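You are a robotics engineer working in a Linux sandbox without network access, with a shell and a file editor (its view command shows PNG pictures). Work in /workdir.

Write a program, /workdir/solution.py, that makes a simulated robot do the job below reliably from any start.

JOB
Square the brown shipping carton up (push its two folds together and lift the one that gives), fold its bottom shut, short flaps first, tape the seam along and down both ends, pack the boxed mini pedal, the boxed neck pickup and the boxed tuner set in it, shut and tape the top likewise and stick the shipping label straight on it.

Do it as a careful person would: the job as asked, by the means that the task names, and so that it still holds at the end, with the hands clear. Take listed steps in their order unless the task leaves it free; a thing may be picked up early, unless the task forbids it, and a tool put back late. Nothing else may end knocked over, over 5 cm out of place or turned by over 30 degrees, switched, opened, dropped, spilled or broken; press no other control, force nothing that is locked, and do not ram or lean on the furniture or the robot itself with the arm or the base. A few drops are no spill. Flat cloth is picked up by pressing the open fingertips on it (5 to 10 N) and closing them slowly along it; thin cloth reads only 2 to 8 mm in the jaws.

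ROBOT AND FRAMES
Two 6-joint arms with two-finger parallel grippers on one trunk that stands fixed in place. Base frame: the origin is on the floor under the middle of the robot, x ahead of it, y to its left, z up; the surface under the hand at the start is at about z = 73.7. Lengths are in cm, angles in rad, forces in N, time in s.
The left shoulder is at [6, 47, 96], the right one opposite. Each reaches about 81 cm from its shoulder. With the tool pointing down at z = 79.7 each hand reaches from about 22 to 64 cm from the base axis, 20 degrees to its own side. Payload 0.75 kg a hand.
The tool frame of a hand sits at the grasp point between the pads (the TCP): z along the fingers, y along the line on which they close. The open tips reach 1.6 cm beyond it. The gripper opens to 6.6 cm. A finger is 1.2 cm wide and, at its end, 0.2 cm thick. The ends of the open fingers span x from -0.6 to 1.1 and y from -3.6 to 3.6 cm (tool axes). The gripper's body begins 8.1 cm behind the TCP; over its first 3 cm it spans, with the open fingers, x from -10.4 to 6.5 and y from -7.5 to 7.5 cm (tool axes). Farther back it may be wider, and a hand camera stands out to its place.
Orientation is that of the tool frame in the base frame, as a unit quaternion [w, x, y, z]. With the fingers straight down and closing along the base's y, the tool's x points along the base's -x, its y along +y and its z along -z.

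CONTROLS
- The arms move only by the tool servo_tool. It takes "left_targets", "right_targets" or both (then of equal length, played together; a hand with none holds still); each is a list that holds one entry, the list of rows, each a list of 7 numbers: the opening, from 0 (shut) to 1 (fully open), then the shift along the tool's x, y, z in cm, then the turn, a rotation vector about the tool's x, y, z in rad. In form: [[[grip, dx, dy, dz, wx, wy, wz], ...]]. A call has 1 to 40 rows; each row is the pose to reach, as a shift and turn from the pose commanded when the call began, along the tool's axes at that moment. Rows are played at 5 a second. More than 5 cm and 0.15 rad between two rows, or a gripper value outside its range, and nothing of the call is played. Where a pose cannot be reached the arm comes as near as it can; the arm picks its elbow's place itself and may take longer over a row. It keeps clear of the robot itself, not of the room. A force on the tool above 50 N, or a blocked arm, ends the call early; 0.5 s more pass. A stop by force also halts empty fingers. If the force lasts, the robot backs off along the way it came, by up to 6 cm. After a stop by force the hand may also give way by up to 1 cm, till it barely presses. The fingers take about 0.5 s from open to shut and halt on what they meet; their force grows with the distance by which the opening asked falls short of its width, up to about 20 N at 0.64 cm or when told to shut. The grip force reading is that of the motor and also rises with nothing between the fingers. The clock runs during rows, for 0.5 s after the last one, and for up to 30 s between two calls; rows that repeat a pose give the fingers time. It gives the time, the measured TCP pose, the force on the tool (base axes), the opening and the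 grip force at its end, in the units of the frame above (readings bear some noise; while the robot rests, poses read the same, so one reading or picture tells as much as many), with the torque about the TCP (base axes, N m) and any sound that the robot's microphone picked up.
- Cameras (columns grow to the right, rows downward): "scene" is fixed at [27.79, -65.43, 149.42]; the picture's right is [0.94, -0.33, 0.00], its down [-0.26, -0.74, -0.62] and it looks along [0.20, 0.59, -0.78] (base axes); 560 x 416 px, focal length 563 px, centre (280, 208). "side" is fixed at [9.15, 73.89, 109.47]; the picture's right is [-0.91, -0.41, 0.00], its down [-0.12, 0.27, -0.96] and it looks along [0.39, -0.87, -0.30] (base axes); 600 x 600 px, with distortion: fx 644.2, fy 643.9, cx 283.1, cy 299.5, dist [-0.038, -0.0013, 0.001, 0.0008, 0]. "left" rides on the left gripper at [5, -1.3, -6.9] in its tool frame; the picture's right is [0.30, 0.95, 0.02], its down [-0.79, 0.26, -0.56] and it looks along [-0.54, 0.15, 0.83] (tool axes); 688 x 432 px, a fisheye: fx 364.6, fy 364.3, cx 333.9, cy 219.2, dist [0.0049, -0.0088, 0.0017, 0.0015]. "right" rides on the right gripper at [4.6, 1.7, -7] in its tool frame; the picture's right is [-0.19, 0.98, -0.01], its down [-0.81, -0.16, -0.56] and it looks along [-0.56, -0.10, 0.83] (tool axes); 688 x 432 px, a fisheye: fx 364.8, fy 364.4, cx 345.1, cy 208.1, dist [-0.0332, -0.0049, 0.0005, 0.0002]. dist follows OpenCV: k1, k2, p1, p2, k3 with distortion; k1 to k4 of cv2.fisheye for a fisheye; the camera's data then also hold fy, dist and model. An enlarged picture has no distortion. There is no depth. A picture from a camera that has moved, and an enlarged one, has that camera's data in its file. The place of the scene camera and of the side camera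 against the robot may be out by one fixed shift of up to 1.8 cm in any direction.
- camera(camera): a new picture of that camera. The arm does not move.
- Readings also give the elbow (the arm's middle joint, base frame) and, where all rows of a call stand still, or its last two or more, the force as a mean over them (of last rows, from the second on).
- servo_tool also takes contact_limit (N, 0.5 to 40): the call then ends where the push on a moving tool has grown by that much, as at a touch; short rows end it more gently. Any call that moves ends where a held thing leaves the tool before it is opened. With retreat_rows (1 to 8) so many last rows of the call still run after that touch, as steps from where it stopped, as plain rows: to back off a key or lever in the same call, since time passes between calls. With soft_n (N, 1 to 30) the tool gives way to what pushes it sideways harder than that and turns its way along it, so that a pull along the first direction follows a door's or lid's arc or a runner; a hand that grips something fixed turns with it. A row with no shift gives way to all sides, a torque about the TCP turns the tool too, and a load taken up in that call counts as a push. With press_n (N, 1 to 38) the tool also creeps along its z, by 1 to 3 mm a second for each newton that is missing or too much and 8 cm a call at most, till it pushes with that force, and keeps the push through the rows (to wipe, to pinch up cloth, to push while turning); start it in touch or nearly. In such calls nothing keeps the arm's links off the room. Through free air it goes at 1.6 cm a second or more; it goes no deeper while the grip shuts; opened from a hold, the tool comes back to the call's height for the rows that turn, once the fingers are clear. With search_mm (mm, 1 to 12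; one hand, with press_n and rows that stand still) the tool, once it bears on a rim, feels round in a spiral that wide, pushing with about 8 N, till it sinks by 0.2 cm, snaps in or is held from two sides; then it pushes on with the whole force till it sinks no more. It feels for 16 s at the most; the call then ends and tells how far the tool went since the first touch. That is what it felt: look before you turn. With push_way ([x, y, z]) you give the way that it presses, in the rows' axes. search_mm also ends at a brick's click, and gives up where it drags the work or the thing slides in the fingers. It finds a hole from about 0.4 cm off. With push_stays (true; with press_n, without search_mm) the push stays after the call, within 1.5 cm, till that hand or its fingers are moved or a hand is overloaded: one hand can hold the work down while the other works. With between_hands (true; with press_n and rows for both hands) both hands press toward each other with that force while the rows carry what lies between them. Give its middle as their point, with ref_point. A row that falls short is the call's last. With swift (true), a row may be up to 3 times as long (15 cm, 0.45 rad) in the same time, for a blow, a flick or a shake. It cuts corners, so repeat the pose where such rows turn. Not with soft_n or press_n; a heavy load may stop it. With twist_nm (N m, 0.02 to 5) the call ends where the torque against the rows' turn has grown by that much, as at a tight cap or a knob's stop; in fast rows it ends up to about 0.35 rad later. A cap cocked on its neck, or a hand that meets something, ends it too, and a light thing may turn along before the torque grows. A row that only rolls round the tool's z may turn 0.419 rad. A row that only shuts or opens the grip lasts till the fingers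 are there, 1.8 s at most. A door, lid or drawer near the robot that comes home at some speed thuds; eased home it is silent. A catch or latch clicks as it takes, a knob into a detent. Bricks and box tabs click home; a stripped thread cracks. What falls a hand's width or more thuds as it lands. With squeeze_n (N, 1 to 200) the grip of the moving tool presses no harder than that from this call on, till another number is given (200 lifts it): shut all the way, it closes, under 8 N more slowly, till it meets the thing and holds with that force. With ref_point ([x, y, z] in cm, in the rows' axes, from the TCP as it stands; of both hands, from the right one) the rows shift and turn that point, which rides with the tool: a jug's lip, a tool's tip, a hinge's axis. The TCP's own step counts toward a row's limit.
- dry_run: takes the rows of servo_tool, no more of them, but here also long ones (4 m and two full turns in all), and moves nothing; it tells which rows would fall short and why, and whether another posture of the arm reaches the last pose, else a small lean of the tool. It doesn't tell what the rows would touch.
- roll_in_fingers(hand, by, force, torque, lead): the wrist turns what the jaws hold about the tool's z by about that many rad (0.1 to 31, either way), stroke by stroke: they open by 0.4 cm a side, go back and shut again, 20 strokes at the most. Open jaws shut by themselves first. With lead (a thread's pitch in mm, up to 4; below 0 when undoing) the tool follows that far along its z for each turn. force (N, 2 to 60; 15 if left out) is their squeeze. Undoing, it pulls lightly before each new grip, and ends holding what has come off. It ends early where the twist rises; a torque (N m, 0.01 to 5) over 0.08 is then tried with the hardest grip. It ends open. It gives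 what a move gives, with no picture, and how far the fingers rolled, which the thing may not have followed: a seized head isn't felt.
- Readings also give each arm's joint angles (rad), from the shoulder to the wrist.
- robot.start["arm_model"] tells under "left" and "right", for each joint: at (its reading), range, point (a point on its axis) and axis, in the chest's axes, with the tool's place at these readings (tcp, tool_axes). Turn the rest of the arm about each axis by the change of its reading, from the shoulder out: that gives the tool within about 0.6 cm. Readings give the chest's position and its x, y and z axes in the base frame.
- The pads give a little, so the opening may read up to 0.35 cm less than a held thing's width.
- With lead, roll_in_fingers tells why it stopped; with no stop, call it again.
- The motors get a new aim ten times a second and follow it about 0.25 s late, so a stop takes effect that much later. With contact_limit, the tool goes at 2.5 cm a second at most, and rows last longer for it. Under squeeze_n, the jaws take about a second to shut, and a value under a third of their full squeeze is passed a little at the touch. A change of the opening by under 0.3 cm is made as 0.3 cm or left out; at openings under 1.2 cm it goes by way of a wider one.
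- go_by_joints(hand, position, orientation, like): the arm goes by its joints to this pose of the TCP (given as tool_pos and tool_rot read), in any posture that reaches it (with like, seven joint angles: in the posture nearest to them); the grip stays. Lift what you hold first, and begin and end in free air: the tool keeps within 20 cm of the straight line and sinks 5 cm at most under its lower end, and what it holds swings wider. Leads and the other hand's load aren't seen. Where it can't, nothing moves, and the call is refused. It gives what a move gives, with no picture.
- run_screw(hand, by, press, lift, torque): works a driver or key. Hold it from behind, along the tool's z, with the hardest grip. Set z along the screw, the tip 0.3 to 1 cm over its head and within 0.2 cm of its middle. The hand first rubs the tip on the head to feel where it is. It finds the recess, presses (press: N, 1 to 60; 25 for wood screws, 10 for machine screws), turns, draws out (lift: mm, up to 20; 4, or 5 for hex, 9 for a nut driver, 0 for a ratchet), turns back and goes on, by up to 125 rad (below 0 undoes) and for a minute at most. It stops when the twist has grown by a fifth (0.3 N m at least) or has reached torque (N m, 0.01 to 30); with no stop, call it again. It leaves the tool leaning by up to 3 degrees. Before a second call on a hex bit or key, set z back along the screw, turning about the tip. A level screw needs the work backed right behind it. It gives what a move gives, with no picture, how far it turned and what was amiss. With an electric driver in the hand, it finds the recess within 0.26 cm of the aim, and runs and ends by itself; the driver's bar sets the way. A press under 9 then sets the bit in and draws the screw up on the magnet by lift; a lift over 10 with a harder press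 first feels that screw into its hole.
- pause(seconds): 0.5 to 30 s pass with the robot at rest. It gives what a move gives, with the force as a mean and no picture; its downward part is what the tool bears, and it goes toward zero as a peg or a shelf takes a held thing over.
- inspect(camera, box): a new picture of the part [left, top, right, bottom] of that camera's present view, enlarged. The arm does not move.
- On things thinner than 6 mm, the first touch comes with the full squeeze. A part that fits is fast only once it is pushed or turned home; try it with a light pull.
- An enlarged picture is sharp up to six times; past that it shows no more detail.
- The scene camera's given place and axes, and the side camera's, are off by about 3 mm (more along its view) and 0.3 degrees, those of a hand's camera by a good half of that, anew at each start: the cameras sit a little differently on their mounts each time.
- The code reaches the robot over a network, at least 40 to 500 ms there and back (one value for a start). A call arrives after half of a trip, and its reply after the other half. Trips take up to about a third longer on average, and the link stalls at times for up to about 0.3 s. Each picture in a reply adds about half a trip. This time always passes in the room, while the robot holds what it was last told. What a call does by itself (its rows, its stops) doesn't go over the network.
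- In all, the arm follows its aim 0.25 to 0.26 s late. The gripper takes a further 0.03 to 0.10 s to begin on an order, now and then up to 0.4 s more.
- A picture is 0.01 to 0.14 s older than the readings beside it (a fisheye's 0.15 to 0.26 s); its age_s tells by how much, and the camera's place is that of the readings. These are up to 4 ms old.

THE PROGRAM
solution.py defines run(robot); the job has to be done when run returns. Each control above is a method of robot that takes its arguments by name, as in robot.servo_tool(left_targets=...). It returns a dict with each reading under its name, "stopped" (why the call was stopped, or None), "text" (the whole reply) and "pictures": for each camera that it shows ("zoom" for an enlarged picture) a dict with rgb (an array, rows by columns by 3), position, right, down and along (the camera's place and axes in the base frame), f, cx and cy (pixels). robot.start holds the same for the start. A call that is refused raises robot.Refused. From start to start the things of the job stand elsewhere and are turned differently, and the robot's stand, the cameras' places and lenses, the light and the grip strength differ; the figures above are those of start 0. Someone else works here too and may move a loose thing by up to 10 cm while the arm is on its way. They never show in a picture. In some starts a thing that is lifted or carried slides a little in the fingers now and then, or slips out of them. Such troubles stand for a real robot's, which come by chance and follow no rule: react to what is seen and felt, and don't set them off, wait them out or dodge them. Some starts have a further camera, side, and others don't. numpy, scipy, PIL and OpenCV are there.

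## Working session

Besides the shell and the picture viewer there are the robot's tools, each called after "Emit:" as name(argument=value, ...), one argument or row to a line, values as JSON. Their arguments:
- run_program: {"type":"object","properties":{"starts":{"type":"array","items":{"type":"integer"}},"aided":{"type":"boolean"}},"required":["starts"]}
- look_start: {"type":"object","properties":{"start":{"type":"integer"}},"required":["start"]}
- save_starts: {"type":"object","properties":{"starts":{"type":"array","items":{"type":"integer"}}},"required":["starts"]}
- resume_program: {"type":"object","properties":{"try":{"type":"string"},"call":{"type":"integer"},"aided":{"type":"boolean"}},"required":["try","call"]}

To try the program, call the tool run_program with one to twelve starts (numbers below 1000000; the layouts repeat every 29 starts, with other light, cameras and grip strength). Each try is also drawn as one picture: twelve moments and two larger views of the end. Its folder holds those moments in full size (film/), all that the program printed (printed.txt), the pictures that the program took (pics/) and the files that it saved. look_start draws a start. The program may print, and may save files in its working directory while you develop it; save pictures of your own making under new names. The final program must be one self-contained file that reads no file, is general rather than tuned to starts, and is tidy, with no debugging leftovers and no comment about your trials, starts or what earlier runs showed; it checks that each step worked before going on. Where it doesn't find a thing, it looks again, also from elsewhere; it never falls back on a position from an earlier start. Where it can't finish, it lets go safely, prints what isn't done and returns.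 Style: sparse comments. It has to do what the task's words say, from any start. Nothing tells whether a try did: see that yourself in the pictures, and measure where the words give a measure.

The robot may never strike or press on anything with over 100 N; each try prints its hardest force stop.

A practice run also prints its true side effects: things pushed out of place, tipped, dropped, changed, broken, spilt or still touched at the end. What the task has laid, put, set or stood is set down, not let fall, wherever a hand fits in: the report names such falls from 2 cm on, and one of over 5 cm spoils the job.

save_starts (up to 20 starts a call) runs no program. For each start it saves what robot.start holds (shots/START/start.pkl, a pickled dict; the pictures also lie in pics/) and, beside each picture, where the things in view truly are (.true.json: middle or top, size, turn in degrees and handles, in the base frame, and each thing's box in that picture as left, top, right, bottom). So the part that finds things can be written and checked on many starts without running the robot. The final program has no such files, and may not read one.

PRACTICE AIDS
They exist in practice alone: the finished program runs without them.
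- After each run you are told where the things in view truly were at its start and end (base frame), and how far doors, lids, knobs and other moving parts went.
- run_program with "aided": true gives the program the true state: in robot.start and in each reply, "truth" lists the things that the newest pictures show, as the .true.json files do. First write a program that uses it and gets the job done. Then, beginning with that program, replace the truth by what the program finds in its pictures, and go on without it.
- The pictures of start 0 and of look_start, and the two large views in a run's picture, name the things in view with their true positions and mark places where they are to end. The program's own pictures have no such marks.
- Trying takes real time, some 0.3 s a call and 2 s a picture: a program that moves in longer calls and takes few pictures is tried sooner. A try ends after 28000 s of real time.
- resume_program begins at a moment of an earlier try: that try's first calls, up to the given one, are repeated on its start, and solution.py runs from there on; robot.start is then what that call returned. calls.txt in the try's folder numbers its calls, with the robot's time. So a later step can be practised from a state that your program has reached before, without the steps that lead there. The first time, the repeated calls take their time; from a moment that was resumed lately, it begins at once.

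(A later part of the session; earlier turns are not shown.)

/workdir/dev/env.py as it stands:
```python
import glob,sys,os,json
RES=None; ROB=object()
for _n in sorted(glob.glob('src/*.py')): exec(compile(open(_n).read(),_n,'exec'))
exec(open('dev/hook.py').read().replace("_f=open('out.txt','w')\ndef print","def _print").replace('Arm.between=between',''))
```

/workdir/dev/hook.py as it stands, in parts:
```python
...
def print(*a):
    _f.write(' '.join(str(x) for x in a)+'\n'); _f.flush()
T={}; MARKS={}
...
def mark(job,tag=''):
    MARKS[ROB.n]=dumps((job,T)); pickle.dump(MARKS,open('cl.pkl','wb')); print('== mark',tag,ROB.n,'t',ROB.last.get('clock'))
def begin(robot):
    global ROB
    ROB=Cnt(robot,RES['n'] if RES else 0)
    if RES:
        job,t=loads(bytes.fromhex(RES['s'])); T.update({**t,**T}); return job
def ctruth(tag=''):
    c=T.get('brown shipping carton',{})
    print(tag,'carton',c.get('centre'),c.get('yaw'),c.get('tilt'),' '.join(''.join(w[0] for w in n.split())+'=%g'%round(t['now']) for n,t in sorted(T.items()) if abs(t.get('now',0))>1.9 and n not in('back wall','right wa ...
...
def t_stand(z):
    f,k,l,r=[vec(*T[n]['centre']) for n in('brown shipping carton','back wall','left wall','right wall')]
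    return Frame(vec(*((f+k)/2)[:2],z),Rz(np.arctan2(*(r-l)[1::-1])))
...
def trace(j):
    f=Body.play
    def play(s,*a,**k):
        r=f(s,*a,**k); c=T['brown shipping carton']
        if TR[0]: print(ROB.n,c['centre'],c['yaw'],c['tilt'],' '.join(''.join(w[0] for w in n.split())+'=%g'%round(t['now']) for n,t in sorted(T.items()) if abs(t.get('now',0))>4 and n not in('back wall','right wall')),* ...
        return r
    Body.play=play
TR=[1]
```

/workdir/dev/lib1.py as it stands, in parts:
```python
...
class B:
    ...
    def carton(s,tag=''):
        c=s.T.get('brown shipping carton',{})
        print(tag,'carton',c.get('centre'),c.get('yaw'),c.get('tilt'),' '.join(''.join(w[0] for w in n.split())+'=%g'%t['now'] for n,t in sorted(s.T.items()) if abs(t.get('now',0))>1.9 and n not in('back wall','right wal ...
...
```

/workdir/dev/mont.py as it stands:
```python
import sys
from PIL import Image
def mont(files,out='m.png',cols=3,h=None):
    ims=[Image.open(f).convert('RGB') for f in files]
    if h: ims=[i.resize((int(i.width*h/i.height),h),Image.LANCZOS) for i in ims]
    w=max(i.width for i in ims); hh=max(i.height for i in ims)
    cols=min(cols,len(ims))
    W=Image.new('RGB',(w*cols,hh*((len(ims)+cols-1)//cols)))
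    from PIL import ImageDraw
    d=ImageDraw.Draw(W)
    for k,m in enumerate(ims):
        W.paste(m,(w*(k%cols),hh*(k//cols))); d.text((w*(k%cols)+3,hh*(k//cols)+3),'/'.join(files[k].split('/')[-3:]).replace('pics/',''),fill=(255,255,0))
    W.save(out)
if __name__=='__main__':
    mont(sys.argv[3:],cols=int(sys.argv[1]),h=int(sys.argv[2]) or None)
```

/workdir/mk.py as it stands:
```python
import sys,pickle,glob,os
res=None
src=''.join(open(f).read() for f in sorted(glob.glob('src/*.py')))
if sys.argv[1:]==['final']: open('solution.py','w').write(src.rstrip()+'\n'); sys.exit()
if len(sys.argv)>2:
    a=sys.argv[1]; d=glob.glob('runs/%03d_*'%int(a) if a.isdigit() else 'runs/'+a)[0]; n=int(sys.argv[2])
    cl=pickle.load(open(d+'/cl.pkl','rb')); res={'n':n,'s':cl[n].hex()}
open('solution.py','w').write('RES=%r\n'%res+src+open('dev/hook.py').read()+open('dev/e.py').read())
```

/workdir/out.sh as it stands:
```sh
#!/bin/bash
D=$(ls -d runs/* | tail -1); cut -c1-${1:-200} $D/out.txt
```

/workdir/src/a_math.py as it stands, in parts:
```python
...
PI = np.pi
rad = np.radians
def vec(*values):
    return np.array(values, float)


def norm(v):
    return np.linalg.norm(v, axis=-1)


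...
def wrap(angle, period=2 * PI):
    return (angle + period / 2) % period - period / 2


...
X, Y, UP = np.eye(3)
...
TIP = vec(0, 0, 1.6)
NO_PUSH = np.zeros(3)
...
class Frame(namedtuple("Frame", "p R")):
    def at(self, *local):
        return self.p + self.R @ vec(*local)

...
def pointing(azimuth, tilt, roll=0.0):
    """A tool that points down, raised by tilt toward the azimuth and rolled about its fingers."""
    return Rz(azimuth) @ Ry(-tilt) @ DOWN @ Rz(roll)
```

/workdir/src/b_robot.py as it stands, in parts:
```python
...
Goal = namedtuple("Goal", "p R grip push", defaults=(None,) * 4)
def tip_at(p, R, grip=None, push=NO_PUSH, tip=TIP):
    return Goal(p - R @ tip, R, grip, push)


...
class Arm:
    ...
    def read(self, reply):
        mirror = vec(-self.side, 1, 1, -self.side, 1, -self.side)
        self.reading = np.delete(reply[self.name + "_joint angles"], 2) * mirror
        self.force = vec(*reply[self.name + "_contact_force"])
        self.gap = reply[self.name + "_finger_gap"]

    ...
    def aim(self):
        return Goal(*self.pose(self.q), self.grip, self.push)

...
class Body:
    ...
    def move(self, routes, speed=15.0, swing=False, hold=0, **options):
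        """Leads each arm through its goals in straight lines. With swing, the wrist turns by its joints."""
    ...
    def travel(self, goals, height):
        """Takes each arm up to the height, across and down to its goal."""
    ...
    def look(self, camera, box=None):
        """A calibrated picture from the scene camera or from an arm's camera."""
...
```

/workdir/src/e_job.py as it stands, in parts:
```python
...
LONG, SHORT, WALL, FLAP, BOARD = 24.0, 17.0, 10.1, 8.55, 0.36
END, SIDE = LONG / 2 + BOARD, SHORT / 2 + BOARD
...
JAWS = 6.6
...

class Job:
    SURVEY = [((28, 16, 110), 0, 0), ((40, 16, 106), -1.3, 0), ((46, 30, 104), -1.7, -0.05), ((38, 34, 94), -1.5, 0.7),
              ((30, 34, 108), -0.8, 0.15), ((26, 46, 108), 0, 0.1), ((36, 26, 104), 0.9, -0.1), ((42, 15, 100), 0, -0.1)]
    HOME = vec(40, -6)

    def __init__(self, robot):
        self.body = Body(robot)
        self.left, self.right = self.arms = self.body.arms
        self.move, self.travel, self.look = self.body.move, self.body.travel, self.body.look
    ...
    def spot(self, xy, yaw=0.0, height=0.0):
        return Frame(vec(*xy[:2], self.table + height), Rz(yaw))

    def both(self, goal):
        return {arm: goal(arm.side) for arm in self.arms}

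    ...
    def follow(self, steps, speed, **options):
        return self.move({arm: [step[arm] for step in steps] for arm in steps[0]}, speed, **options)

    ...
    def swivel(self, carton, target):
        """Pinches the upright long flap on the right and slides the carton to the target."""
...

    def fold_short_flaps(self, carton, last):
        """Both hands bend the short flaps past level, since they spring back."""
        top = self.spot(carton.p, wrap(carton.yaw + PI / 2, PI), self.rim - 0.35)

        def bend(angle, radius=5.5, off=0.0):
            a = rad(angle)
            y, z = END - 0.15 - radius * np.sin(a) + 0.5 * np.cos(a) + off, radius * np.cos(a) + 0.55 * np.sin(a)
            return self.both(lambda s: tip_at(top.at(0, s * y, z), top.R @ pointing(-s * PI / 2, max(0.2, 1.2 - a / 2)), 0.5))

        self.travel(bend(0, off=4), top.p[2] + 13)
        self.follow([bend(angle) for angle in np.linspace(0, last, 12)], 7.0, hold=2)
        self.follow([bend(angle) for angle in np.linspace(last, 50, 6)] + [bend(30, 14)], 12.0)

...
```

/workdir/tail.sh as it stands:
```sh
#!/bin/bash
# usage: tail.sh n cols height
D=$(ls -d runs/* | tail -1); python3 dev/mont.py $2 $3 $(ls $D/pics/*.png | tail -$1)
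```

```bash
cd /workdir && python3 - <<'E'
s=open('src/e_job.py').read()
a=s.index("    def fold_short_flaps")
s=s[:a]+'''    def fold_short_flaps(self, carton):
        """Each hand folds a short flap with one finger; the other fingers then lay the far long flap over both."""
        top = self.spot(carton.p, wrap(carton.yaw + PI / 2, PI), self.rim)
        pitch, radius = 0.55, 3.7

        def fingers(inner, outer, y):
            span = (outer - inner) / (1, np.cos(pitch))
            gap, roll = min(norm(span), JAWS), np.arctan2(span[1], span[0])
            return self.both(lambda s: tip_at(top.at(inner[0], s * y, inner[1]),
                                              top.R @ pointing(-s * PI / 2, PI / 2 - pitch, s * roll),
                                              gap / JAWS, tip=TIP - s * gap / 2 * Y))

        def short(angle, off=0.0):
            y, z = hinged(END - BOARD / 2 + off, angle, radius, 0.85)
            return fingers(vec(3.9, z - BOARD), vec(10.2, z - BOARD + 1.7), y)

        def long(angle, free):
            outer = hinged(SIDE - BOARD / 2, angle, radius, 0.7)
            inner = vec(outer[0] - np.sqrt(JAWS**2 - ((outer[1] - 1) / np.cos(pitch))**2), 1) if free else vec(3.9, 0.35)
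            return fingers(inner, outer, END - BOARD / 2 - radius)

        self.travel(short(0, 4), top.p[2] + 13)
        self.follow([short(angle) for angle in range(0, 91, 15)], 5.0)
        for angle in range(0, 51, 10): self.follow([long(angle, False)], 3.0)
        for angle in range(50, 91, 10): self.follow([long(angle, True)], 3.0)
        self.move({arm: Goal(arm.aim.p + top.R @ vec(3, 7 * arm.side, 7)) for arm in self.arms}, 8.0)

    def fold_long_flaps(self, carton):
        """Folds both long flaps down and leaves the left hand on them, one finger either side of the seam."""
        top = self.spot(carton.p, carton.yaw, self.rim)
        straddle = top.R @ pointing(-0.45, 0.6)

        def left(angle, force=0.0):
            return tip_at(top.at(-3, *hinged(SIDE - BOARD / 2, angle, 6, 0.7)), straddle, 0.0, -force * UP)

        def right(angle, off=0.0, force=0.0):
            y, z = hinged(SIDE - BOARD / 2 + off, angle, 5, 0.9)
            return tip_at(top.at(3, -y, z), top.R @ pointing(PI / 2, 1.15), 0.5, -force * UP)

        self.travel({self.left: left(10), self.right: right(0, 4)}, top.p[2] + 12)
        self.move({self.left: [left(angle) for angle in range(30, 91, 15)] + [left(90, 8)]}, 6.0)
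        self.move({self.right: [right(angle) for angle in range(0, 91, 15)] + [right(90, force=4)]}, 6.0)
        self.check_flaps()
        self.move({self.left: [tip_at(top.at(-3, 2.7 * (1 - u), 1.2), straddle, u) for u in (0, 0.25, 0.5, 0.75, 1.0)]}, 3.0)
        self.move({self.left: tip_at(top.at(-3, 0, 0.7), straddle, 1.0, -12 * UP)}, 3.0)
        self.move({self.right: [Goal(self.right.aim.p + top.R @ vec(0, -d, d), push=NO_PUSH) for d in (2, 14)]})
'''
s=s.replace('''class Job:''','''def hinged(hinge, degrees, radius, lift):
    """A point over a flap that is folded inward from upright: its distance from the middle, and its height."""
    a = rad(degrees)
    return vec(hinge - radius * np.sin(a) + lift * np.cos(a), radius * np.cos(a) + lift * np.sin(a))


class Job:''')
open('src/e_job.py','w').write(s)
E
python3 - <<'E'
import os; os.chdir('/workdir'); exec(open('dev/env.py').read())
for s in (1,-1): print(s*pointing(-s*PI/2,1.0,s*.7)[:,1])
E
cat > dev/e.py <<'E'
def run(robot):
  try:
    j=begin(robot); trace(j); TR[0]=0
    c=j.see_carton('open'); TR[0]=1; j.fold_short_flaps(c); mark(j,'short'); TR[0]=0
    j.swivel(j.see_carton('half'),j.spot(j.HOME)); mark(j,'swivel')
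    c=j.see_carton('half'); TR[0]=1; j.fold_long_flaps(c); mark(j,'long')
  except Exception: print(traceback.format_exc()[-600:])
E
python3 mk.py 42 61
```

```text
[ 0.76 -0.35  0.54]
[0.76 0.35 0.54]
```

Emit:
resume_program(
  try="042_start0",
  call=61,
  aided=true,
)

```text
start 0: the program ran to its end; ended at 169 s after 43 calls; force stops 0; side effects: none; picture: runs/045_start0/film.png
truly, at the start (base frame, cm): brown shipping carton middle [40.6, -9.1, 73.9], turned -88.0 degrees; boxed mini pedal middle [27.8, 24.4, 75.8], turned -79.0 degrees; brown shipping carton inside top [36.1, -9.2, 82.6], turned -88.0 degrees; boxed neck pickup middle [37.1, 18.2, 75.5], turned -86.0 degrees; boxed tuner set middle [45.3, 23.0, 75.6], turned -74.0 degrees; shipping label middle [54.8, 27.2, 81.2], turned -87.0 degrees; brown shipping carton left bottom flap middle [31.5, -5.8, 74.6], turned to 0.0 degrees (shut 90.0, open 0.0); power plug middle [43.6, 30.7, 74.2], turned -105.0 degrees; brown shipping carton left wall middle [40.5, -5.6, 74.6], turned to 2.0 degrees (shut 90.0, open 0.0); brown shipping carton front bottom flap middle [31.2, -9.4, 73.9], turned to 0.0 degrees (shut 90.0, open 0.0); label feeder middle [57.4, 27.3, 77.5], turned -87.0 degrees; power lead middle [35.0, 37.4, 74.0]; brown shipping carton left top flap middle [49.4, -5.3, 74.6], turned to 0.0 degrees (shut 90.0, open 0.0); brown shipping carton front top flap middle [49.9, -8.8, 73.9], turned to 0.0 degrees (shut 90.0, open 0.0); power plug middle [45.9, 42.8, 74.2], turned -71.0 degrees; brown shipping carton back bottom flap middle [31.7, -26.3, 74.9], turned to 0.0 degrees (shut 90.0, open 0.0)
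truly, at the end (base frame, cm): brown shipping carton middle [30.2, -26.8, 87.4], turned 4.0 degrees; boxed mini pedal middle [27.8, 24.4, 75.8], turned -79.0 degrees; brown shipping carton inside top [29.7, -18.2, 91.8], turned 4.0 degrees; boxed neck pickup middle [37.1, 18.2, 75.5], turned -86.0 degrees; boxed tuner set middle [45.3, 23.0, 75.6], turned -74.0 degrees; shipping label middle [54.8, 27.2, 81.2], turned -87.0 degrees; brown shipping carton back wall middle [40.1, -12.6, 87.4], turned to 129.2 degrees (shut 90.0, open 0.0); brown shipping carton back bottom flap middle [40.1, -12.7, 96.7], turned to 1.1 degrees (shut 90.0, open 0.0); brown shipping carton right bottom flap middle [47.3, -19.1, 96.4], turned to -0.6 degrees (shut 90.0, open 0.0); brown shipping carton back top flap middle [40.1, -12.7, 78.0], turned to 1.2 degrees (shut 90.0, open 0.0); brown shipping carton front bottom flap middle [30.2, -26.8, 96.7], turned to 0.9 degrees (shut 90.0, open 0.0); brown shipping carton right wall middle [47.3, -19.1, 87.4], turned to 50.8 degrees (shut 90.0, open 0.0); brown shipping carton left bottom flap middle [23.0, -20.3, 96.4], turned to -0.7 degrees (shut 90.0, open 0.0); brown shipping carton left wall middle [23.0, -20.4, 87.4], turned to 50.8 degrees (shut 90.0, open 0.0); brown shipping carton right top flap middle [47.3, -19.1, 78.4], turned to 0.0 degrees (shut 90.0, open 0.0); brown shipping carton left top flap middle [23.1, -20.4, 78.4], turned to 0.3 degrees (shut 90.0, open 0.0)
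truly, parts that move: brown shipping carton left bottom flap turns from 90 (shut) to 0 (open) degrees: 0 at the start, -0.7 to 0.7 on the way, -0.7 at the end; brown shipping carton left wall turns from 90 (shut) to 0 (open) degrees: 2 at the start, 2 to 89.8 on the way, 50.8 at the end; brown shipping carton front bottom flap turns from 90 (shut) to 0 (open) degrees: 0 at the start, -0.2 to 1.5 on the way, 0.9 at the end; brown shipping carton left top flap turns from 90 (shut) to 0 (open) degrees: 0 at the start, 0 to 0.3 on the way, 0.3 at the end; brown shipping carton front top flap turns from 90 (shut) to 0 (open) degrees: 0 at the start, -0.1 to 0.1 on the way, 0 at the end; brown shipping carton back bottom flap turns from 90 (shut) to 0 (open) degrees: 0 at the start, 0 to 2.9 on the way, 1.1 at the end; brown shipping carton right wall turns from 90 (shut) to 0 (open) degrees: 79.6 at the start, 12.2 to 89.8 on the way, 50.8 at the end; brown shipping carton back wall turns from 90 (shut) to 0 (open) degrees: 100.4 at the start, 90.2 to 167.8 on the way, 129.2 at the end
```

```bash
cd /workdir && ./out.sh
```

```text
open carton [31.2, -5.7, 87.4] -90.0 90 lw=89
68 [31.2, -5.7, 87.4] -90.0 90 lw=89 [ 0.   0.  -0.3] [-0.   0.1 -0.1]
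69 [27.3, -2.9, 87.4] -66.0 90 lw=67 [-0.  -0.  -0.2] [-0.2  0.  -0.1]
70 [26.8, -2.9, 87.4] -67.0 90 lw=70 [-0.1  0.   0.2] [-0.2  0.2  0.2]
71 [26.4, -2.8, 87.4] -68.0 90 lw=72 [-0.2  0.   0.2] [-0.1  0.   0.3]
72 [26.0, -2.5, 87.4] -70.0 90 lw=72 [-0.   0.   0.4] [-0.2 -0.   0.2]
73 [25.6, -2.3, 87.4] -71.0 90 lw=73 [-0.1 -0.1  0.2] [-0.1  0.1  0.1]
74 [25.3, -2.0, 87.4] -72.0 90 lw=73 [ 0.  -0.1  0.3] [-0.2  0.1  0.1]
75 [25.0, -1.8, 87.4] -74.0 90 lw=73 [-0.1  0.   0.2] [-0.1  0.1  0.3]
76 [23.1, -3.5, 87.4] -66.0 90 lw=73 [-0.2 -0.1  0.2] [-0.1 -0.1 -0. ]
77 [22.8, -3.8, 87.4] -65.0 90 lw=73 [-0.2 -0.1  0.3] [-0.2  0.   0.1]
78 [22.6, -4.0, 87.3] -65.0 90 lw=73 [-0.3 -0.2  0.2] [-0.2  0.1  0.1]
79 [22.4, -4.0, 87.3] -66.0 89 lw=74 [-0.3 -0.2  0.2] [-0.1 -0.1  0.1]
80 [22.3, -4.1, 87.2] -66.0 89 lw=74 [-0.3 -0.1  0.2] [-0.1  0.1  0.1]
81 [22.6, -4.2, 87.4] -66.0 90 lw=74 [-0.  -0.   0.3] [ 0.  -0.2  0.2]
== mark short 81 t 126.1
half carton [22.6, -4.2, 87.4] -66.0 90 lw=74
== mark swivel 93 t 146.7
half carton [37.7, -14.7, 87.4] -1.0 90 lw=74
99 [37.9, -15.3, 87.4] 0.0 90 lw=74 [-0.2 -0.1 -0.1] [ 0.   0.1 -0.1]
100 [40.1, -20.0, 87.4] 17.0 90 lw=66 [-0.1 -0.   0.2] [-0.1  0.2 -0.1]
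101 [30.1, -14.3, 87.4] 20.0 90 lw=24 [-0.1 -0.1  0.3] [-0.4  0.1 -0.6]
long carton [30.1, -14.3, 87.4] 20.0 90 bbf=3 lw=24
l lag=[-0.1 -0.1  0.3] F=[ 2. -0. 11.] r lag=[-0.4  0.1 -0.6] F=[-0. -2. 10.]
102 [31.9, -17.5, 87.4] 38.0 90 lw=12 rbf=-6 [-0.3 -0.3 -0.1] [-0.5  0.1 -0.5]
103 [31.8, -17.4, 87.4] 37.0 90 lw=12 rbf=-6 [ 0.  -0.1  0.9] [-0.5  0.1 -0.5]
104 [30.2, -26.8, 87.4] 4.0 90 lw=51 [ 0.5 -0.2  2.5] [0.1 0.  0.1]
== mark long 104 t 168.5
```

```bash
cd /workdir && python3 - <<'E'
s=open('src/e_job.py').read()
s=s.replace("""        self.follow([short(angle) for angle in range(0, 91, 15)], 5.0)
""","""        for off in (3,2,1,.5): self.follow([short(0, off)], 5.0)
        for angle in range(0, 61, 10):
            self.follow([short(angle)], 5.0)
            if angle in (0,20,50): self.look('scene'); self.look(self.left); self.look(self.right)
        1/0
""")
open('src/e_job.py','w').write(s)
E
python3 mk.py 42 61
```

```text
(no output)
```

Emit:
resume_program(
  try="042_start0",
  call=61,
  aided=true,
)

```text
start 0: the program ran to its end; ended at 120 s after 27 calls; force stops 0; side effects: ship box back bottom is still touched; ship box right bottom is still touched; ship box left bottom is still touched; picture: runs/046_start0/film.png
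truly, at the start (base frame, cm): brown shipping carton middle [40.6, -9.1, 73.9], turned -88.0 degrees; boxed mini pedal middle [27.8, 24.4, 75.8], turned -79.0 degrees; brown shipping carton inside top [36.1, -9.2, 82.6], turned -88.0 degrees; boxed neck pickup middle [37.1, 18.2, 75.5], turned -86.0 degrees; boxed tuner set middle [45.3, 23.0, 75.6], turned -74.0 degrees; shipping label middle [54.8, 27.2, 81.2], turned -87.0 degrees; brown shipping carton left bottom flap middle [31.5, -5.8, 74.6], turned to 0.0 degrees (shut 90.0, open 0.0); power plug middle [43.6, 30.7, 74.2], turned -105.0 degrees; brown shipping carton left wall middle [40.5, -5.6, 74.6], turned to 2.0 degrees (shut 90.0, open 0.0); brown shipping carton front bottom flap middle [31.2, -9.4, 73.9], turned to 0.0 degrees (shut 90.0, open 0.0); label feeder middle [57.4, 27.3, 77.5], turned -87.0 degrees; power lead middle [35.0, 37.4, 74.0]; brown shipping carton left top flap middle [49.4, -5.3, 74.6], turned to 0.0 degrees (shut 90.0, open 0.0); brown shipping carton front top flap middle [49.9, -8.8, 73.9], turned to 0.0 degrees (shut 90.0, open 0.0); power plug middle [45.9, 42.8, 74.2], turned -71.0 degrees; brown shipping carton back bottom flap middle [31.7, -26.3, 74.9], turned to 0.0 degrees (shut 90.0, open 0.0)
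truly, at the end (base frame, cm): brown shipping carton middle [31.0, -2.5, 87.7], turned -74.0 degrees; boxed mini pedal middle [27.8, 24.4, 75.8], turned -79.0 degrees; brown shipping carton inside top [39.4, -0.1, 91.9], turned -74.0 degrees; boxed neck pickup middle [37.1, 18.2, 75.5], turned -86.0 degrees; boxed tuner set middle [45.3, 23.0, 75.6], turned -74.0 degrees; shipping label middle [54.8, 27.2, 81.2], turned -87.0 degrees; brown shipping carton right bottom flap middle [42.9, -15.9, 96.5], turned to 2.0 degrees (shut 90.0, open 0.0); brown shipping carton right wall middle [42.7, -16.1, 87.5], turned to 60.9 degrees (shut 90.0, open 0.0); brown shipping carton back bottom flap middle [48.1, -6.2, 96.7], turned to -0.2 degrees (shut 90.0, open 0.0); brown shipping carton left bottom flap middle [36.3, 7.3, 96.5], turned to 1.7 degrees (shut 90.0, open 0.0); brown shipping carton left wall middle [36.1, 7.3, 87.5], turned to 60.9 degrees (shut 90.0, open 0.0); brown shipping carton back wall middle [47.9, -6.2, 87.4], turned to 119.1 degrees (shut 90.0, open 0.0); brown shipping carton front bottom flap middle [31.1, -2.5, 97.0], turned to 0.0 degrees (shut 90.0, open 0.0); brown shipping carton right top flap middle [42.5, -16.1, 78.5], turned to -0.0 degrees (shut 90.0, open 0.0); brown shipping carton left top flap middle [36.0, 7.3, 78.5], turned to 0.0 degrees (shut 90.0, open 0.0); brown shipping carton back top flap middle [47.7, -6.3, 78.0], turned to 0.4 degrees (shut 90.0, open 0.0)
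truly, parts that move: brown shipping carton left bottom flap turns from 90 (shut) to 0 (open) degrees: 0 at the start, 0 to 3.1 on the way, 1.7 at the end; brown shipping carton left wall turns from 90 (shut) to 0 (open) degrees: 2 at the start, 2 to 89.2 on the way, 60.9 at the end; brown shipping carton front bottom flap turns from 90 (shut) to 0 (open) degrees: 0 at the start, 0 to 0 on the way, 0 at the end; brown shipping carton left top flap turns from 90 (shut) to 0 (open) degrees: 0 at the start, 0 to 0 on the way, 0 at the end; brown shipping carton front top flap turns from 90 (shut) to 0 (open) degrees: 0 at the start, -0.1 to 0 on the way, -0.1 at the end; brown shipping carton back bottom flap turns from 90 (shut) to 0 (open) degrees: 0 at the start, -0.2 to 0.1 on the way, -0.2 at the end; brown shipping carton right wall turns from 90 (shut) to 0 (open) degrees: 89.2 at the start, 60.9 to 89.2 on the way, 60.9 at the end; brown shipping carton right bottom flap turns from 90 (shut) to 0 (open) degrees: -0 at the start, -0 to 3 on the way, 2 at the end
```

```bash
cd /workdir && ./out.sh | head -14; ./tail.sh 9 3 300
```

```text
open carton [31.2, -5.7, 87.4] -90.0 90 lw=89
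68 [31.2, -5.7, 87.4] -90.0 90 lw=89 [ 0.   0.  -0.3] [-0.   0.1 -0.1]
69 [31.2, -5.7, 87.4] -90.0 90 lw=89 [ 0.1  0.2 -0.3] [-0.1  0.  -0. ]
70 [31.2, -5.7, 87.4] -90.0 90 lw=89 [ 0.1  0.2 -0.1] [-0. -0. -0.]
71 [31.2, -5.7, 87.4] -90.0 90 lw=89 [ 0.1  0.1 -0.1] [ 0.1 -0.   0. ]
72 [31.2, -5.7, 87.4] -90.0 90 lw=89 [ 0.1  0.  -0. ] [-0.   0.1 -0. ]
73 [31.2, -5.7, 87.4] -90.0 90 lw=89 [-0.  0. -0.] [0. 0. 0.]
77 [31.2, -5.5, 87.4] -89.0 90 lw=89 [ 0.  -0.2 -0.1] [-0.   0.1  0. ]
78 [31.3, -5.2, 87.4] -88.0 90 lw=86 [-0.4 -0.6 -0. ] [-0.4  0.6 -0. ]
82 [29.5, -3.8, 87.4] -75.0 90 lw=68 [-0.1 -0.3 -0.1] [-0.3  0.3 -0. ]
83 [30.0, -3.1, 87.4] -75.0 90 lw=65 [-0.5 -0.7 -0.1] [-0.7  0.8 -0.2]
84 [30.5, -2.8, 87.5] -74.0 90 lw=63 [-0.9 -1.1 -0.4] [-1.3  1.5 -0.4]
88 [30.9, -2.5, 87.7] -74.0 91 lw=61 [-1.3 -1.5 -0. ] [-1.9  2.  -0.8]
Traceback (most recent call last):
```

View /workdir/m.png

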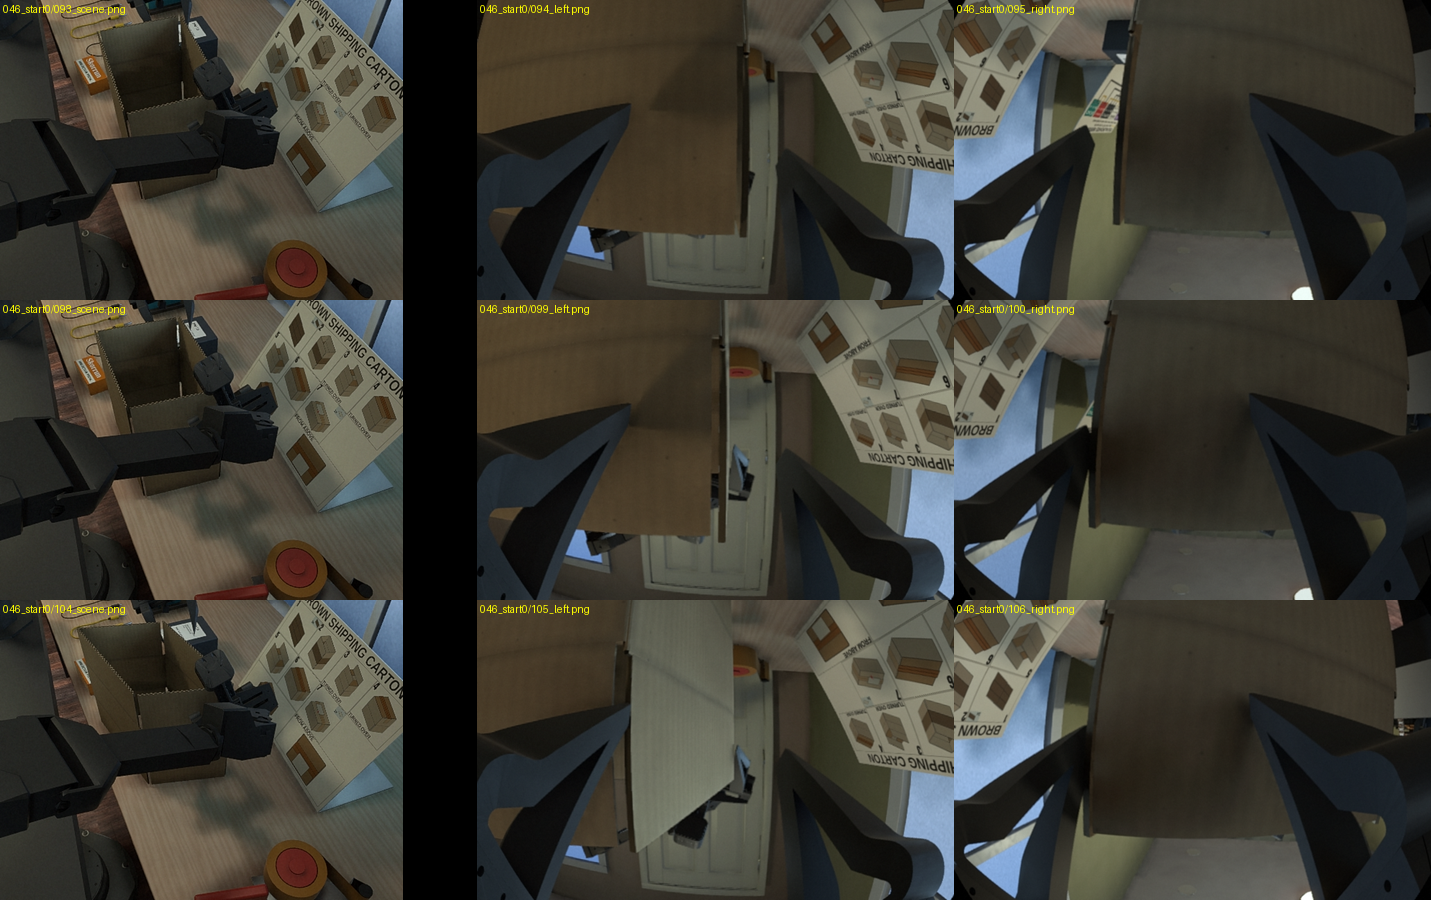

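```bash
cd /workdir && python3 - <<'E'
s=open('src/e_job.py').read()
a=s.index("    def fold_short_flaps"); b=s.index("    def fold_long_flaps")
s=s[:a]+'''    def fold_short_flaps(self, carton):
        """Both hands bend the short flaps past level, since they spring back."""
        top = self.spot(carton.p, wrap(carton.yaw + PI / 2, PI), self.rim - BOARD)

        def bend(angle, radius=6.0, off=0.0):
            y, z = hinged(END - BOARD / 2 + off, angle, radius, 0.5)
            tilt = max(0.2, 1.2 - rad(angle) / 2)
            return self.both(lambda s: tip_at(top.at(0, s * y, z), top.R @ pointing(-s * PI / 2, tilt), 0.8))

        self.travel(bend(0, off=4), top.p[2] + 13)
        self.follow([bend(angle) for angle in np.linspace(0, 124, 10)], 7.0, hold=1)
        self.follow([bend(angle) for angle in np.linspace(124, 50, 5)] + [bend(20, 8)], 12.0)

    def trap_short_flaps(self, carton):
        """Each hand holds a short flap down with one finger; the other fingers lay the far long flap over both."""
        top = self.spot(carton.p, wrap(carton.yaw + PI / 2, PI), self.rim)
        pitch, radius = 0.55, 3.7

        def fingers(inner, outer, y):
            span = (outer - inner) / (1, np.cos(pitch))
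            gap, roll = min(norm(span), JAWS), np.arctan2(span[1], span[0])
            return self.both(lambda s: tip_at(top.at(inner[0], s * y, inner[1]),
                                              top.R @ pointing(-s * PI / 2, PI / 2 - pitch, s * roll),
                                              gap / JAWS, tip=TIP - s * gap / 2 * Y))

        def short(angle, off=0.0):
            y, z = hinged(END - BOARD / 2 + off, angle, radius, 0.75)
            return fingers(vec(3.9, z - BOARD), vec(10.2, z - BOARD + 1.7), y)

        def long(angle, free):
            outer = hinged(SIDE - BOARD / 2, angle, radius, 0.7)
            inner = vec(outer[0] - np.sqrt(JAWS**2 - ((outer[1] - 1) / np.cos(pitch))**2), 1) if free else vec(3.9, 0.35)
            return fingers(inner, outer, END - BOARD / 2 - radius)

        self.move(short(30, 4.5))
        self.follow([short(angle) for angle in range(30, 91, 15)], 5.0)
        for angle in range(0, 51, 10): self.follow([long(angle, False)], 3.0)
        for angle in range(50, 91, 10): self.follow([long(angle, True)], 3.0)
        self.move({arm: Goal(arm.aim.p + top.R @ vec(3, 7 * arm.side, 7)) for arm in self.arms}, 8.0)

'''+s[b:]
open('src/e_job.py','w').write(s)
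E
cat > dev/e.py <<'E'
def run(robot):
  try:
    j=begin(robot); trace(j); TR[0]=0
    c=j.see_carton('open'); TR[0]=1; j.fold_short_flaps(c); mark(j,'short'); j.trap_short_flaps(c); mark(j,'trap'); TR[0]=0
    assert T['back bottom flap']['now']>25
    j.swivel(j.see_carton('half'),j.spot(j.HOME)); mark(j,'swivel')
    c=j.see_carton('half'); TR[0]=1; j.fold_long_flaps(c); mark(j,'long')
  except Exception: print(traceback.format_exc()[-600:])
E
python3 mk.py 42 61
```

```text
(no output)
```

Emit:
resume_program(
  try="042_start0",
  call=61,
  aided=true,
)

```text
start 0: the program ran to its end; ended at 138 s after 25 calls; force stops 1, the hardest at 50 N; side effects: none; picture: runs/047_start0/film.png
truly, at the start (base frame, cm): brown shipping carton middle [40.6, -9.1, 73.9], turned -88.0 degrees; boxed mini pedal middle [27.8, 24.4, 75.8], turned -79.0 degrees; brown shipping carton inside top [36.1, -9.2, 82.6], turned -88.0 degrees; boxed neck pickup middle [37.1, 18.2, 75.5], turned -86.0 degrees; boxed tuner set middle [45.3, 23.0, 75.6], turned -74.0 degrees; shipping label middle [54.8, 27.2, 81.2], turned -87.0 degrees; brown shipping carton left bottom flap middle [31.5, -5.8, 74.6], turned to 0.0 degrees (shut 90.0, open 0.0); power plug middle [43.6, 30.7, 74.2], turned -105.0 degrees; brown shipping carton left wall middle [40.5, -5.6, 74.6], turned to 2.0 degrees (shut 90.0, open 0.0); brown shipping carton front bottom flap middle [31.2, -9.4, 73.9], turned to 0.0 degrees (shut 90.0, open 0.0); label feeder middle [57.4, 27.3, 77.5], turned -87.0 degrees; power lead middle [35.0, 37.4, 74.0]; brown shipping carton left top flap middle [49.4, -5.3, 74.6], turned to 0.0 degrees (shut 90.0, open 0.0); brown shipping carton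 front top flap middle [49.9, -8.8, 73.9], turned to 0.0 degrees (shut 90.0, open 0.0); power plug middle [45.9, 42.8, 74.2], turned -71.0 degrees; brown shipping carton back bottom flap middle [31.7, -26.3, 74.9], turned to 0.0 degrees (shut 90.0, open 0.0)
truly, at the end (base frame, cm): brown shipping carton middle [23.2, -7.2, 86.9], turned -86.0 degrees; boxed mini pedal middle [27.8, 24.4, 75.8], turned -79.0 degrees; brown shipping carton inside top [31.7, -6.6, 91.6], turned -86.0 degrees; boxed neck pickup middle [37.1, 18.2, 75.5], turned -86.0 degrees; boxed tuner set middle [45.3, 23.0, 75.6], turned -74.0 degrees; shipping label middle [54.8, 27.2, 81.2], turned -87.0 degrees; brown shipping carton right bottom flap middle [32.5, -15.2, 93.9], turned to 61.7 degrees (shut 90.0, open 0.0); brown shipping carton back bottom flap middle [40.3, -6.6, 96.7], turned to 0.7 degrees (shut 90.0, open 0.0); brown shipping carton left bottom flap middle [31.0, 1.6, 94.0], turned to 59.2 degrees (shut 90.0, open 0.0); brown shipping carton right wall middle [32.8, -19.0, 87.1], turned to 87.8 degrees (shut 90.0, open 0.0); brown shipping carton left wall middle [31.0, 5.3, 87.1], turned to 87.8 degrees (shut 90.0, open 0.0); brown shipping carton back wall middle [40.6, -6.5, 87.4], turned to 92.2 degrees (shut 90.0, open 0.0); brown shipping carton right top flap middle [33.0, -19.0, 78.1], turned to -0.0 degrees (shut 90.0, open 0.0); brown shipping carton front bottom flap middle [22.9, -7.2, 96.3], turned to -0.6 degrees (shut 90.0, open 0.0); brown shipping carton left top flap middle [31.2, 5.3, 78.2], turned to -0.0 degrees (shut 90.0, open 0.0); brown shipping carton back top flap middle [40.8, -6.5, 78.0], turned to -0.1 degrees (shut 90.0, open 0.0)
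truly, parts that move: brown shipping carton left bottom flap turns from 90 (shut) to 0 (open) degrees: 0 at the start, 0 to 100.4 on the way, 59.2 at the end; brown shipping carton left wall turns from 90 (shut) to 0 (open) degrees: 2 at the start, 2 to 89.2 on the way, 87.8 at the end; brown shipping carton front bottom flap turns from 90 (shut) to 0 (open) degrees: 0 at the start, -0.6 to 0 on the way, -0.6 at the end; brown shipping carton left top flap turns from 90 (shut) to 0 (open) degrees: 0 at the start, 0 to 0 on the way, -0 at the end; brown shipping carton front top flap turns from 90 (shut) to 0 (open) degrees: 0 at the start, -0.1 to 0 on the way, -0.1 at the end; brown shipping carton back bottom flap turns from 90 (shut) to 0 (open) degrees: 0 at the start, -1.2 to 11.3 on the way, 0.7 at the end; brown shipping carton right wall turns from 90 (shut) to 0 (open) degrees: 89.2 at the start, 87.3 to 89.2 on the way, 87.8 at the end; brown shipping carton right bottom flap turns from 90 (shut) to 0 (open) degrees: -0 at the start, -0 to 102.9 on the way, 61.7 at the end
```

```bash
cd /workdir && ./out.sh
```

```text
open carton [31.2, -5.7, 87.4] -90.0 90 lw=89
68 [31.2, -5.7, 87.4] -90.0 90 lw=89 [-0.1 -0.  -0.1] [-0.   0.  -0.1]
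  STOP 69 stopped in row 19 (left hand): the force on the tool passed its limit at 50 N (the readings are from after the
71 [31.6, -5.4, 87.4] -89.0 90 lbf=100 lw=88 rbf=102 [-0.  -0.1  0.1] [-0.  0. -0.]
72 [30.4, -5.7, 87.4] -89.0 90 lbf=59 lw=87 rbf=62 [-0.1  0.   0.1] [-0.  -0.   0.2]
== mark short 72 t 118.3
73 [30.4, -5.7, 87.4] -89.0 90 lbf=59 lw=87 rbf=62 [-0.  -0.2 -0. ] [ 0.1 -0.1 -0.1]
74 [30.7, -5.8, 87.4] -89.0 90 lbf=82 lw=88 rbf=88 [-0.2 -0.  -0.6] [-0.1 -0.  -0.4]
75 [31.0, -5.9, 87.4] -89.0 90 lbf=85 lw=88 rbf=93 [-0.3  0.1 -0.5] [-0.1  0.1  0. ]
76 [30.9, -5.7, 87.4] -89.0 90 bbf=6 lbf=84 lw=88 rbf=92 [-0.2 -0.1 -0.5] [-0.1 -0.1 -0.1]
77 [30.7, -5.6, 87.4] -90.0 90 bbf=9 lbf=84 lw=88 rbf=90 [-0.2 -0.  -0.5] [-0.2 -0.1 -0.2]
78 [30.2, -5.6, 87.4] -90.0 90 bbf=11 lbf=82 lw=88 rbf=88 [-0.2  0.1 -0.5] [-0.2 -0.1 -0.3]
79 [29.1, -5.7, 87.4] -90.0 90 bbf=10 lbf=81 lw=88 rbf=87 [-0.1  0.2 -0.6] [-0.1 -0.2 -0.4]
80 [28.2, -5.8, 87.4] -91.0 90 bbf=9 lbf=79 lw=88 rbf=87 [-0.   0.3 -0.6] [-0.1 -0.2 -0.4]
81 [24.4, -5.7, 87.4] -91.0 90 lbf=75 lw=88 rbf=84 [-0.3 -0.  -0.2] [-0.2  0.  -0.1]
82 [23.8, -6.4, 87.0] -89.0 89 lbf=74 lw=88 rbf=84 [ 0.   0.1 -0.2] [-0.2 -0.  -0. ]
83 [23.6, -6.6, 87.0] -88.0 89 lbf=73 lw=88 rbf=84 [-0.2  0.  -0.2] [-0.2  0.  -0.1]
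84 [23.3, -6.9, 86.9] -87.0 89 lbf=73 lw=88 rbf=83 [-0.2 -0.  -0.2] [-0.1  0.  -0.1]
85 [23.1, -7.1, 86.9] -86.0 89 lbf=72 lw=88 rbf=83 [-0.2 -0.  -0.2] [-0.  -0.1 -0.2]
86 [23.2, -7.2, 86.9] -86.0 89 lbf=59 lw=88 rbf=62 [-0.1  0.   0.2] [ 0.  -0.   0.2]
== mark trap 86 t 137.5
Traceback (most recent call last):
  File "solution.py", line 846, in run
    assert T['back bottom flap']['now']>25
           ^^^^^^^^^^^^^^^^^^^^^^^^^^^^^^^
AssertionError
```

```bash
cd /workdir && cat > dev/e.py <<'E'
def run(robot):
  try:
    j=begin(robot); trace(j); TR[0]=0; self=j
    carton=j.see_carton('open')
    top = self.spot(carton.p, wrap(carton.yaw + PI / 2, PI), self.rim - BOARD)
    def bend(angle, radius=6.0, off=0.0):
        y, z = hinged(END - BOARD / 2 + off, angle, radius, 0.5)
        tilt = max(0.5, 1.2 - rad(angle) / 2)
        return self.both(lambda s: tip_at(top.at(0, s * y, z), top.R @ pointing(-s * PI / 2, tilt), 0.8))
    self.travel(bend(0, off=4), top.p[2] + 13); a0=0
    for t in (.5,2,4,8,16):
        TR[0]=1; self.follow([bend(angle) for angle in np.linspace(a0, 126, 10)], 7.0); TR[0]=0; ROB.pause(seconds=t); ctruth('held'); a0=50
        self.follow([bend(angle) for angle in np.linspace(126, 50, 5)], 12.0); ctruth(t)
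    for k in range(2): ROB.pause(seconds=20); ctruth('later')
  except Exception: print(traceback.format_exc()[-600:])
E
python3 mk.py 42 61
```

```text
(no output)
```

Emit:
resume_program(
  try="042_start0",
  call=61,
  aided=true,
)

```text
start 0: the program ran to its end; ended at 209 s after 24 calls; force stops 0; side effects: none; picture: runs/048_start0/film.png
truly, at the start (base frame, cm): brown shipping carton middle [40.6, -9.1, 73.9], turned -88.0 degrees; boxed mini pedal middle [27.8, 24.4, 75.8], turned -79.0 degrees; brown shipping carton inside top [36.1, -9.2, 82.6], turned -88.0 degrees; boxed neck pickup middle [37.1, 18.2, 75.5], turned -86.0 degrees; boxed tuner set middle [45.3, 23.0, 75.6], turned -74.0 degrees; shipping label middle [54.8, 27.2, 81.2], turned -87.0 degrees; brown shipping carton left bottom flap middle [31.5, -5.8, 74.6], turned to 0.0 degrees (shut 90.0, open 0.0); power plug middle [43.6, 30.7, 74.2], turned -105.0 degrees; brown shipping carton left wall middle [40.5, -5.6, 74.6], turned to 2.0 degrees (shut 90.0, open 0.0); brown shipping carton front bottom flap middle [31.2, -9.4, 73.9], turned to 0.0 degrees (shut 90.0, open 0.0); label feeder middle [57.4, 27.3, 77.5], turned -87.0 degrees; power lead middle [35.0, 37.4, 74.0]; brown shipping carton left top flap middle [49.4, -5.3, 74.6], turned to 0.0 degrees (shut 90.0, open 0.0); brown shipping carton front top flap middle [49.9, -8.8, 73.9], turned to 0.0 degrees (shut 90.0, open 0.0); power plug middle [45.9, 42.8, 74.2], turned -71.0 degrees; brown shipping carton back bottom flap middle [31.7, -26.3, 74.9], turned to 0.0 degrees (shut 90.0, open 0.0)
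truly, at the end (base frame, cm): brown shipping carton middle [31.2, -5.6, 87.4], turned -90.0 degrees; boxed mini pedal middle [27.8, 24.4, 75.8], turned -79.0 degrees; brown shipping carton inside top [39.9, -5.6, 91.8], turned -90.0 degrees; boxed neck pickup middle [37.1, 18.2, 75.5], turned -86.0 degrees; boxed tuner set middle [45.3, 23.0, 75.6], turned -74.0 degrees; shipping label middle [54.8, 27.2, 81.2], turned -87.0 degrees; brown shipping carton right bottom flap middle [40.0, -13.9, 93.1], turned to 75.3 degrees (shut 90.0, open 0.0); brown shipping carton left bottom flap middle [39.7, 2.1, 93.0], turned to 76.7 degrees (shut 90.0, open 0.0); brown shipping carton left wall middle [39.9, 6.3, 87.4], turned to 87.9 degrees (shut 90.0, open 0.0); brown shipping carton right wall middle [39.9, -18.0, 87.4], turned to 87.9 degrees (shut 90.0, open 0.0); brown shipping carton front bottom flap middle [31.2, -5.6, 96.7], turned to -0.4 degrees (shut 90.0, open 0.0); brown shipping carton back bottom flap middle [48.6, -6.1, 96.7], turned to -0.7 degrees (shut 90.0, open 0.0); brown shipping carton back wall middle [48.6, -6.1, 87.4], turned to 92.1 degrees (shut 90.0, open 0.0); brown shipping carton left top flap middle [39.9, 6.3, 78.4], turned to 0.0 degrees (shut 90.0, open 0.0); brown shipping carton right top flap middle [39.9, -18.0, 78.4], turned to -0.0 degrees (shut 90.0, open 0.0); brown shipping carton front top flap middle [31.2, -5.6, 78.0], turned to 0.5 degrees (shut 90.0, open 0.0)
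truly, parts that move: brown shipping carton left bottom flap turns from 90 (shut) to 0 (open) degrees: 0 at the start, 0 to 127.4 on the way, 76.7 at the end; brown shipping carton left wall turns from 90 (shut) to 0 (open) degrees: 2 at the start, 2 to 89.2 on the way, 87.9 at the end; brown shipping carton front bottom flap turns from 90 (shut) to 0 (open) degrees: 0 at the start, -0.4 to 0 on the way, -0.4 at the end; brown shipping carton left top flap turns from 90 (shut) to 0 (open) degrees: 0 at the start, 0 to 0 on the way, 0 at the end; brown shipping carton front top flap turns from 90 (shut) to 0 (open) degrees: 0 at the start, -0.1 to 0.6 on the way, 0.5 at the end; brown shipping carton back bottom flap turns from 90 (shut) to 0 (open) degrees: 0 at the start, -0.7 to 0 on the way, -0.7 at the end; brown shipping carton right wall turns from 90 (shut) to 0 (open) degrees: 89.2 at the start, 87.6 to 89.2 on the way, 87.9 at the end; brown shipping carton right bottom flap turns from 90 (shut) to 0 (open) degrees: -0 at the start, -0 to 125.2 on the way, 75.3 at the end
```

```bash
cd /workdir && ./out.sh
```

```text
open carton [31.2, -5.7, 87.4] -90.0 90 lw=89
69 [30.8, -5.7, 87.4] -89.0 90 lbf=124 lw=88 rbf=123 [ 0.3  0.6 -0.6] [ 0.3 -0.6 -0.4]
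held carton [30.8, -5.7, 87.4] -89.0 90 lbf=125 lw=88 rbf=124
0.5 carton [30.7, -5.7, 87.4] -89.0 90 lbf=68 lw=88 rbf=67
72 [31.0, -5.7, 87.4] -89.0 90 lbf=127 lw=88 rbf=124 [ 0.3  0.5 -0.4] [ 0.1 -0.4 -0.5]
held carton [31.0, -5.7, 87.4] -89.0 90 lbf=127 lw=88 rbf=124
2 carton [30.9, -5.7, 87.4] -89.0 90 lbf=74 lw=88 rbf=73
75 [31.1, -5.5, 87.4] -90.0 90 lbf=124 lw=88 rbf=125 [ 0.1  0.4 -0.7] [ 0.2 -0.5 -0.4]
held carton [31.1, -5.5, 87.4] -90.0 90 lbf=125 lw=88 rbf=125
4 carton [31.0, -5.6, 87.4] -90.0 90 lbf=74 lw=88 rbf=75
78 [31.1, -5.5, 87.4] -90.0 90 lbf=127 lw=88 rbf=124 [ 0.2  0.3 -0.5] [ 0.2 -0.4 -0.5]
held carton [31.2, -5.5, 87.4] -90.0 90 lbf=127 lw=88 rbf=124
8 carton [31.1, -5.5, 87.4] -90.0 90 lbf=77 lw=88 rbf=75
81 [31.3, -5.5, 87.4] -90.0 90 lbf=125 lw=88 rbf=124 [ 0.2  0.5 -0.6] [ 0.3 -0.6 -0.5]
held carton [31.3, -5.5, 87.4] -90.0 90 lbf=125 lw=88 rbf=124
16 carton [31.2, -5.6, 87.4] -90.0 90 lbf=77 lw=88 rbf=75
later carton [31.2, -5.6, 87.4] -90.0 90 lbf=77 lw=88 rbf=75
later carton [31.2, -5.6, 87.4] -90.0 90 lbf=77 lw=88 rbf=75
```

```bash
cd /workdir && cat > dev/e.py <<'E'
def run(robot):
  try:
    j=begin(robot); trace(j); TR[0]=0; self=j
    for last in (126,133,139,146):
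        carton=j.see_carton('open')
        top = self.spot(carton.p, wrap(carton.yaw + PI / 2, PI), self.rim - BOARD)
        def bend(angle, radius=6.0, off=0.0, half=END, k=.5):
            y, z = hinged(half - BOARD / 2 + off, angle, radius, 0.5)
            tilt = max(0.45, 1.2 - rad(angle) *k)
            return self.both(lambda s: tip_at(top.at(0, s * y, z), top.R @ pointing(-s * PI / 2, tilt), 0.8))
        self.travel(bend(0, off=4), top.p[2] + 13)
        self.follow([bend(angle) for angle in np.linspace(0, last, 10)], 7.0); ROB.pause(seconds=4); ctruth('held')
        self.follow([bend(angle) for angle in np.linspace(last, 50, 5)]+[bend(30,14)], 12.0)
        j.swivel(t_stand(j.table),j.spot(j.HOME)); c=t_stand(j.table); top=j.spot(c.p,c.yaw,j.rim); mark(j,'sw'); ctruth()
        self.travel(bend(0, off=4,half=SIDE), top.p[2] + 13); TR[0]=1
        for a in (10,20,30,40):
            self.move(bend(a,half=SIDE,k=.1),5)
        TR[0]=0
        if T['back bottom flap']['now']>33: break
        self.move(bend(0,off=3,half=SIDE),5)
        j.swivel(t_stand(j.table),j.spot(j.HOME,-PI/2))
    TR[0]=1
    for a in (50,60,70,80,90): self.move(bend(a,half=SIDE,k=.1),5)
  except Exception: print(traceback.format_exc()[-600:])
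E
python3 mk.py 42 61
```

```text
(no output)
```

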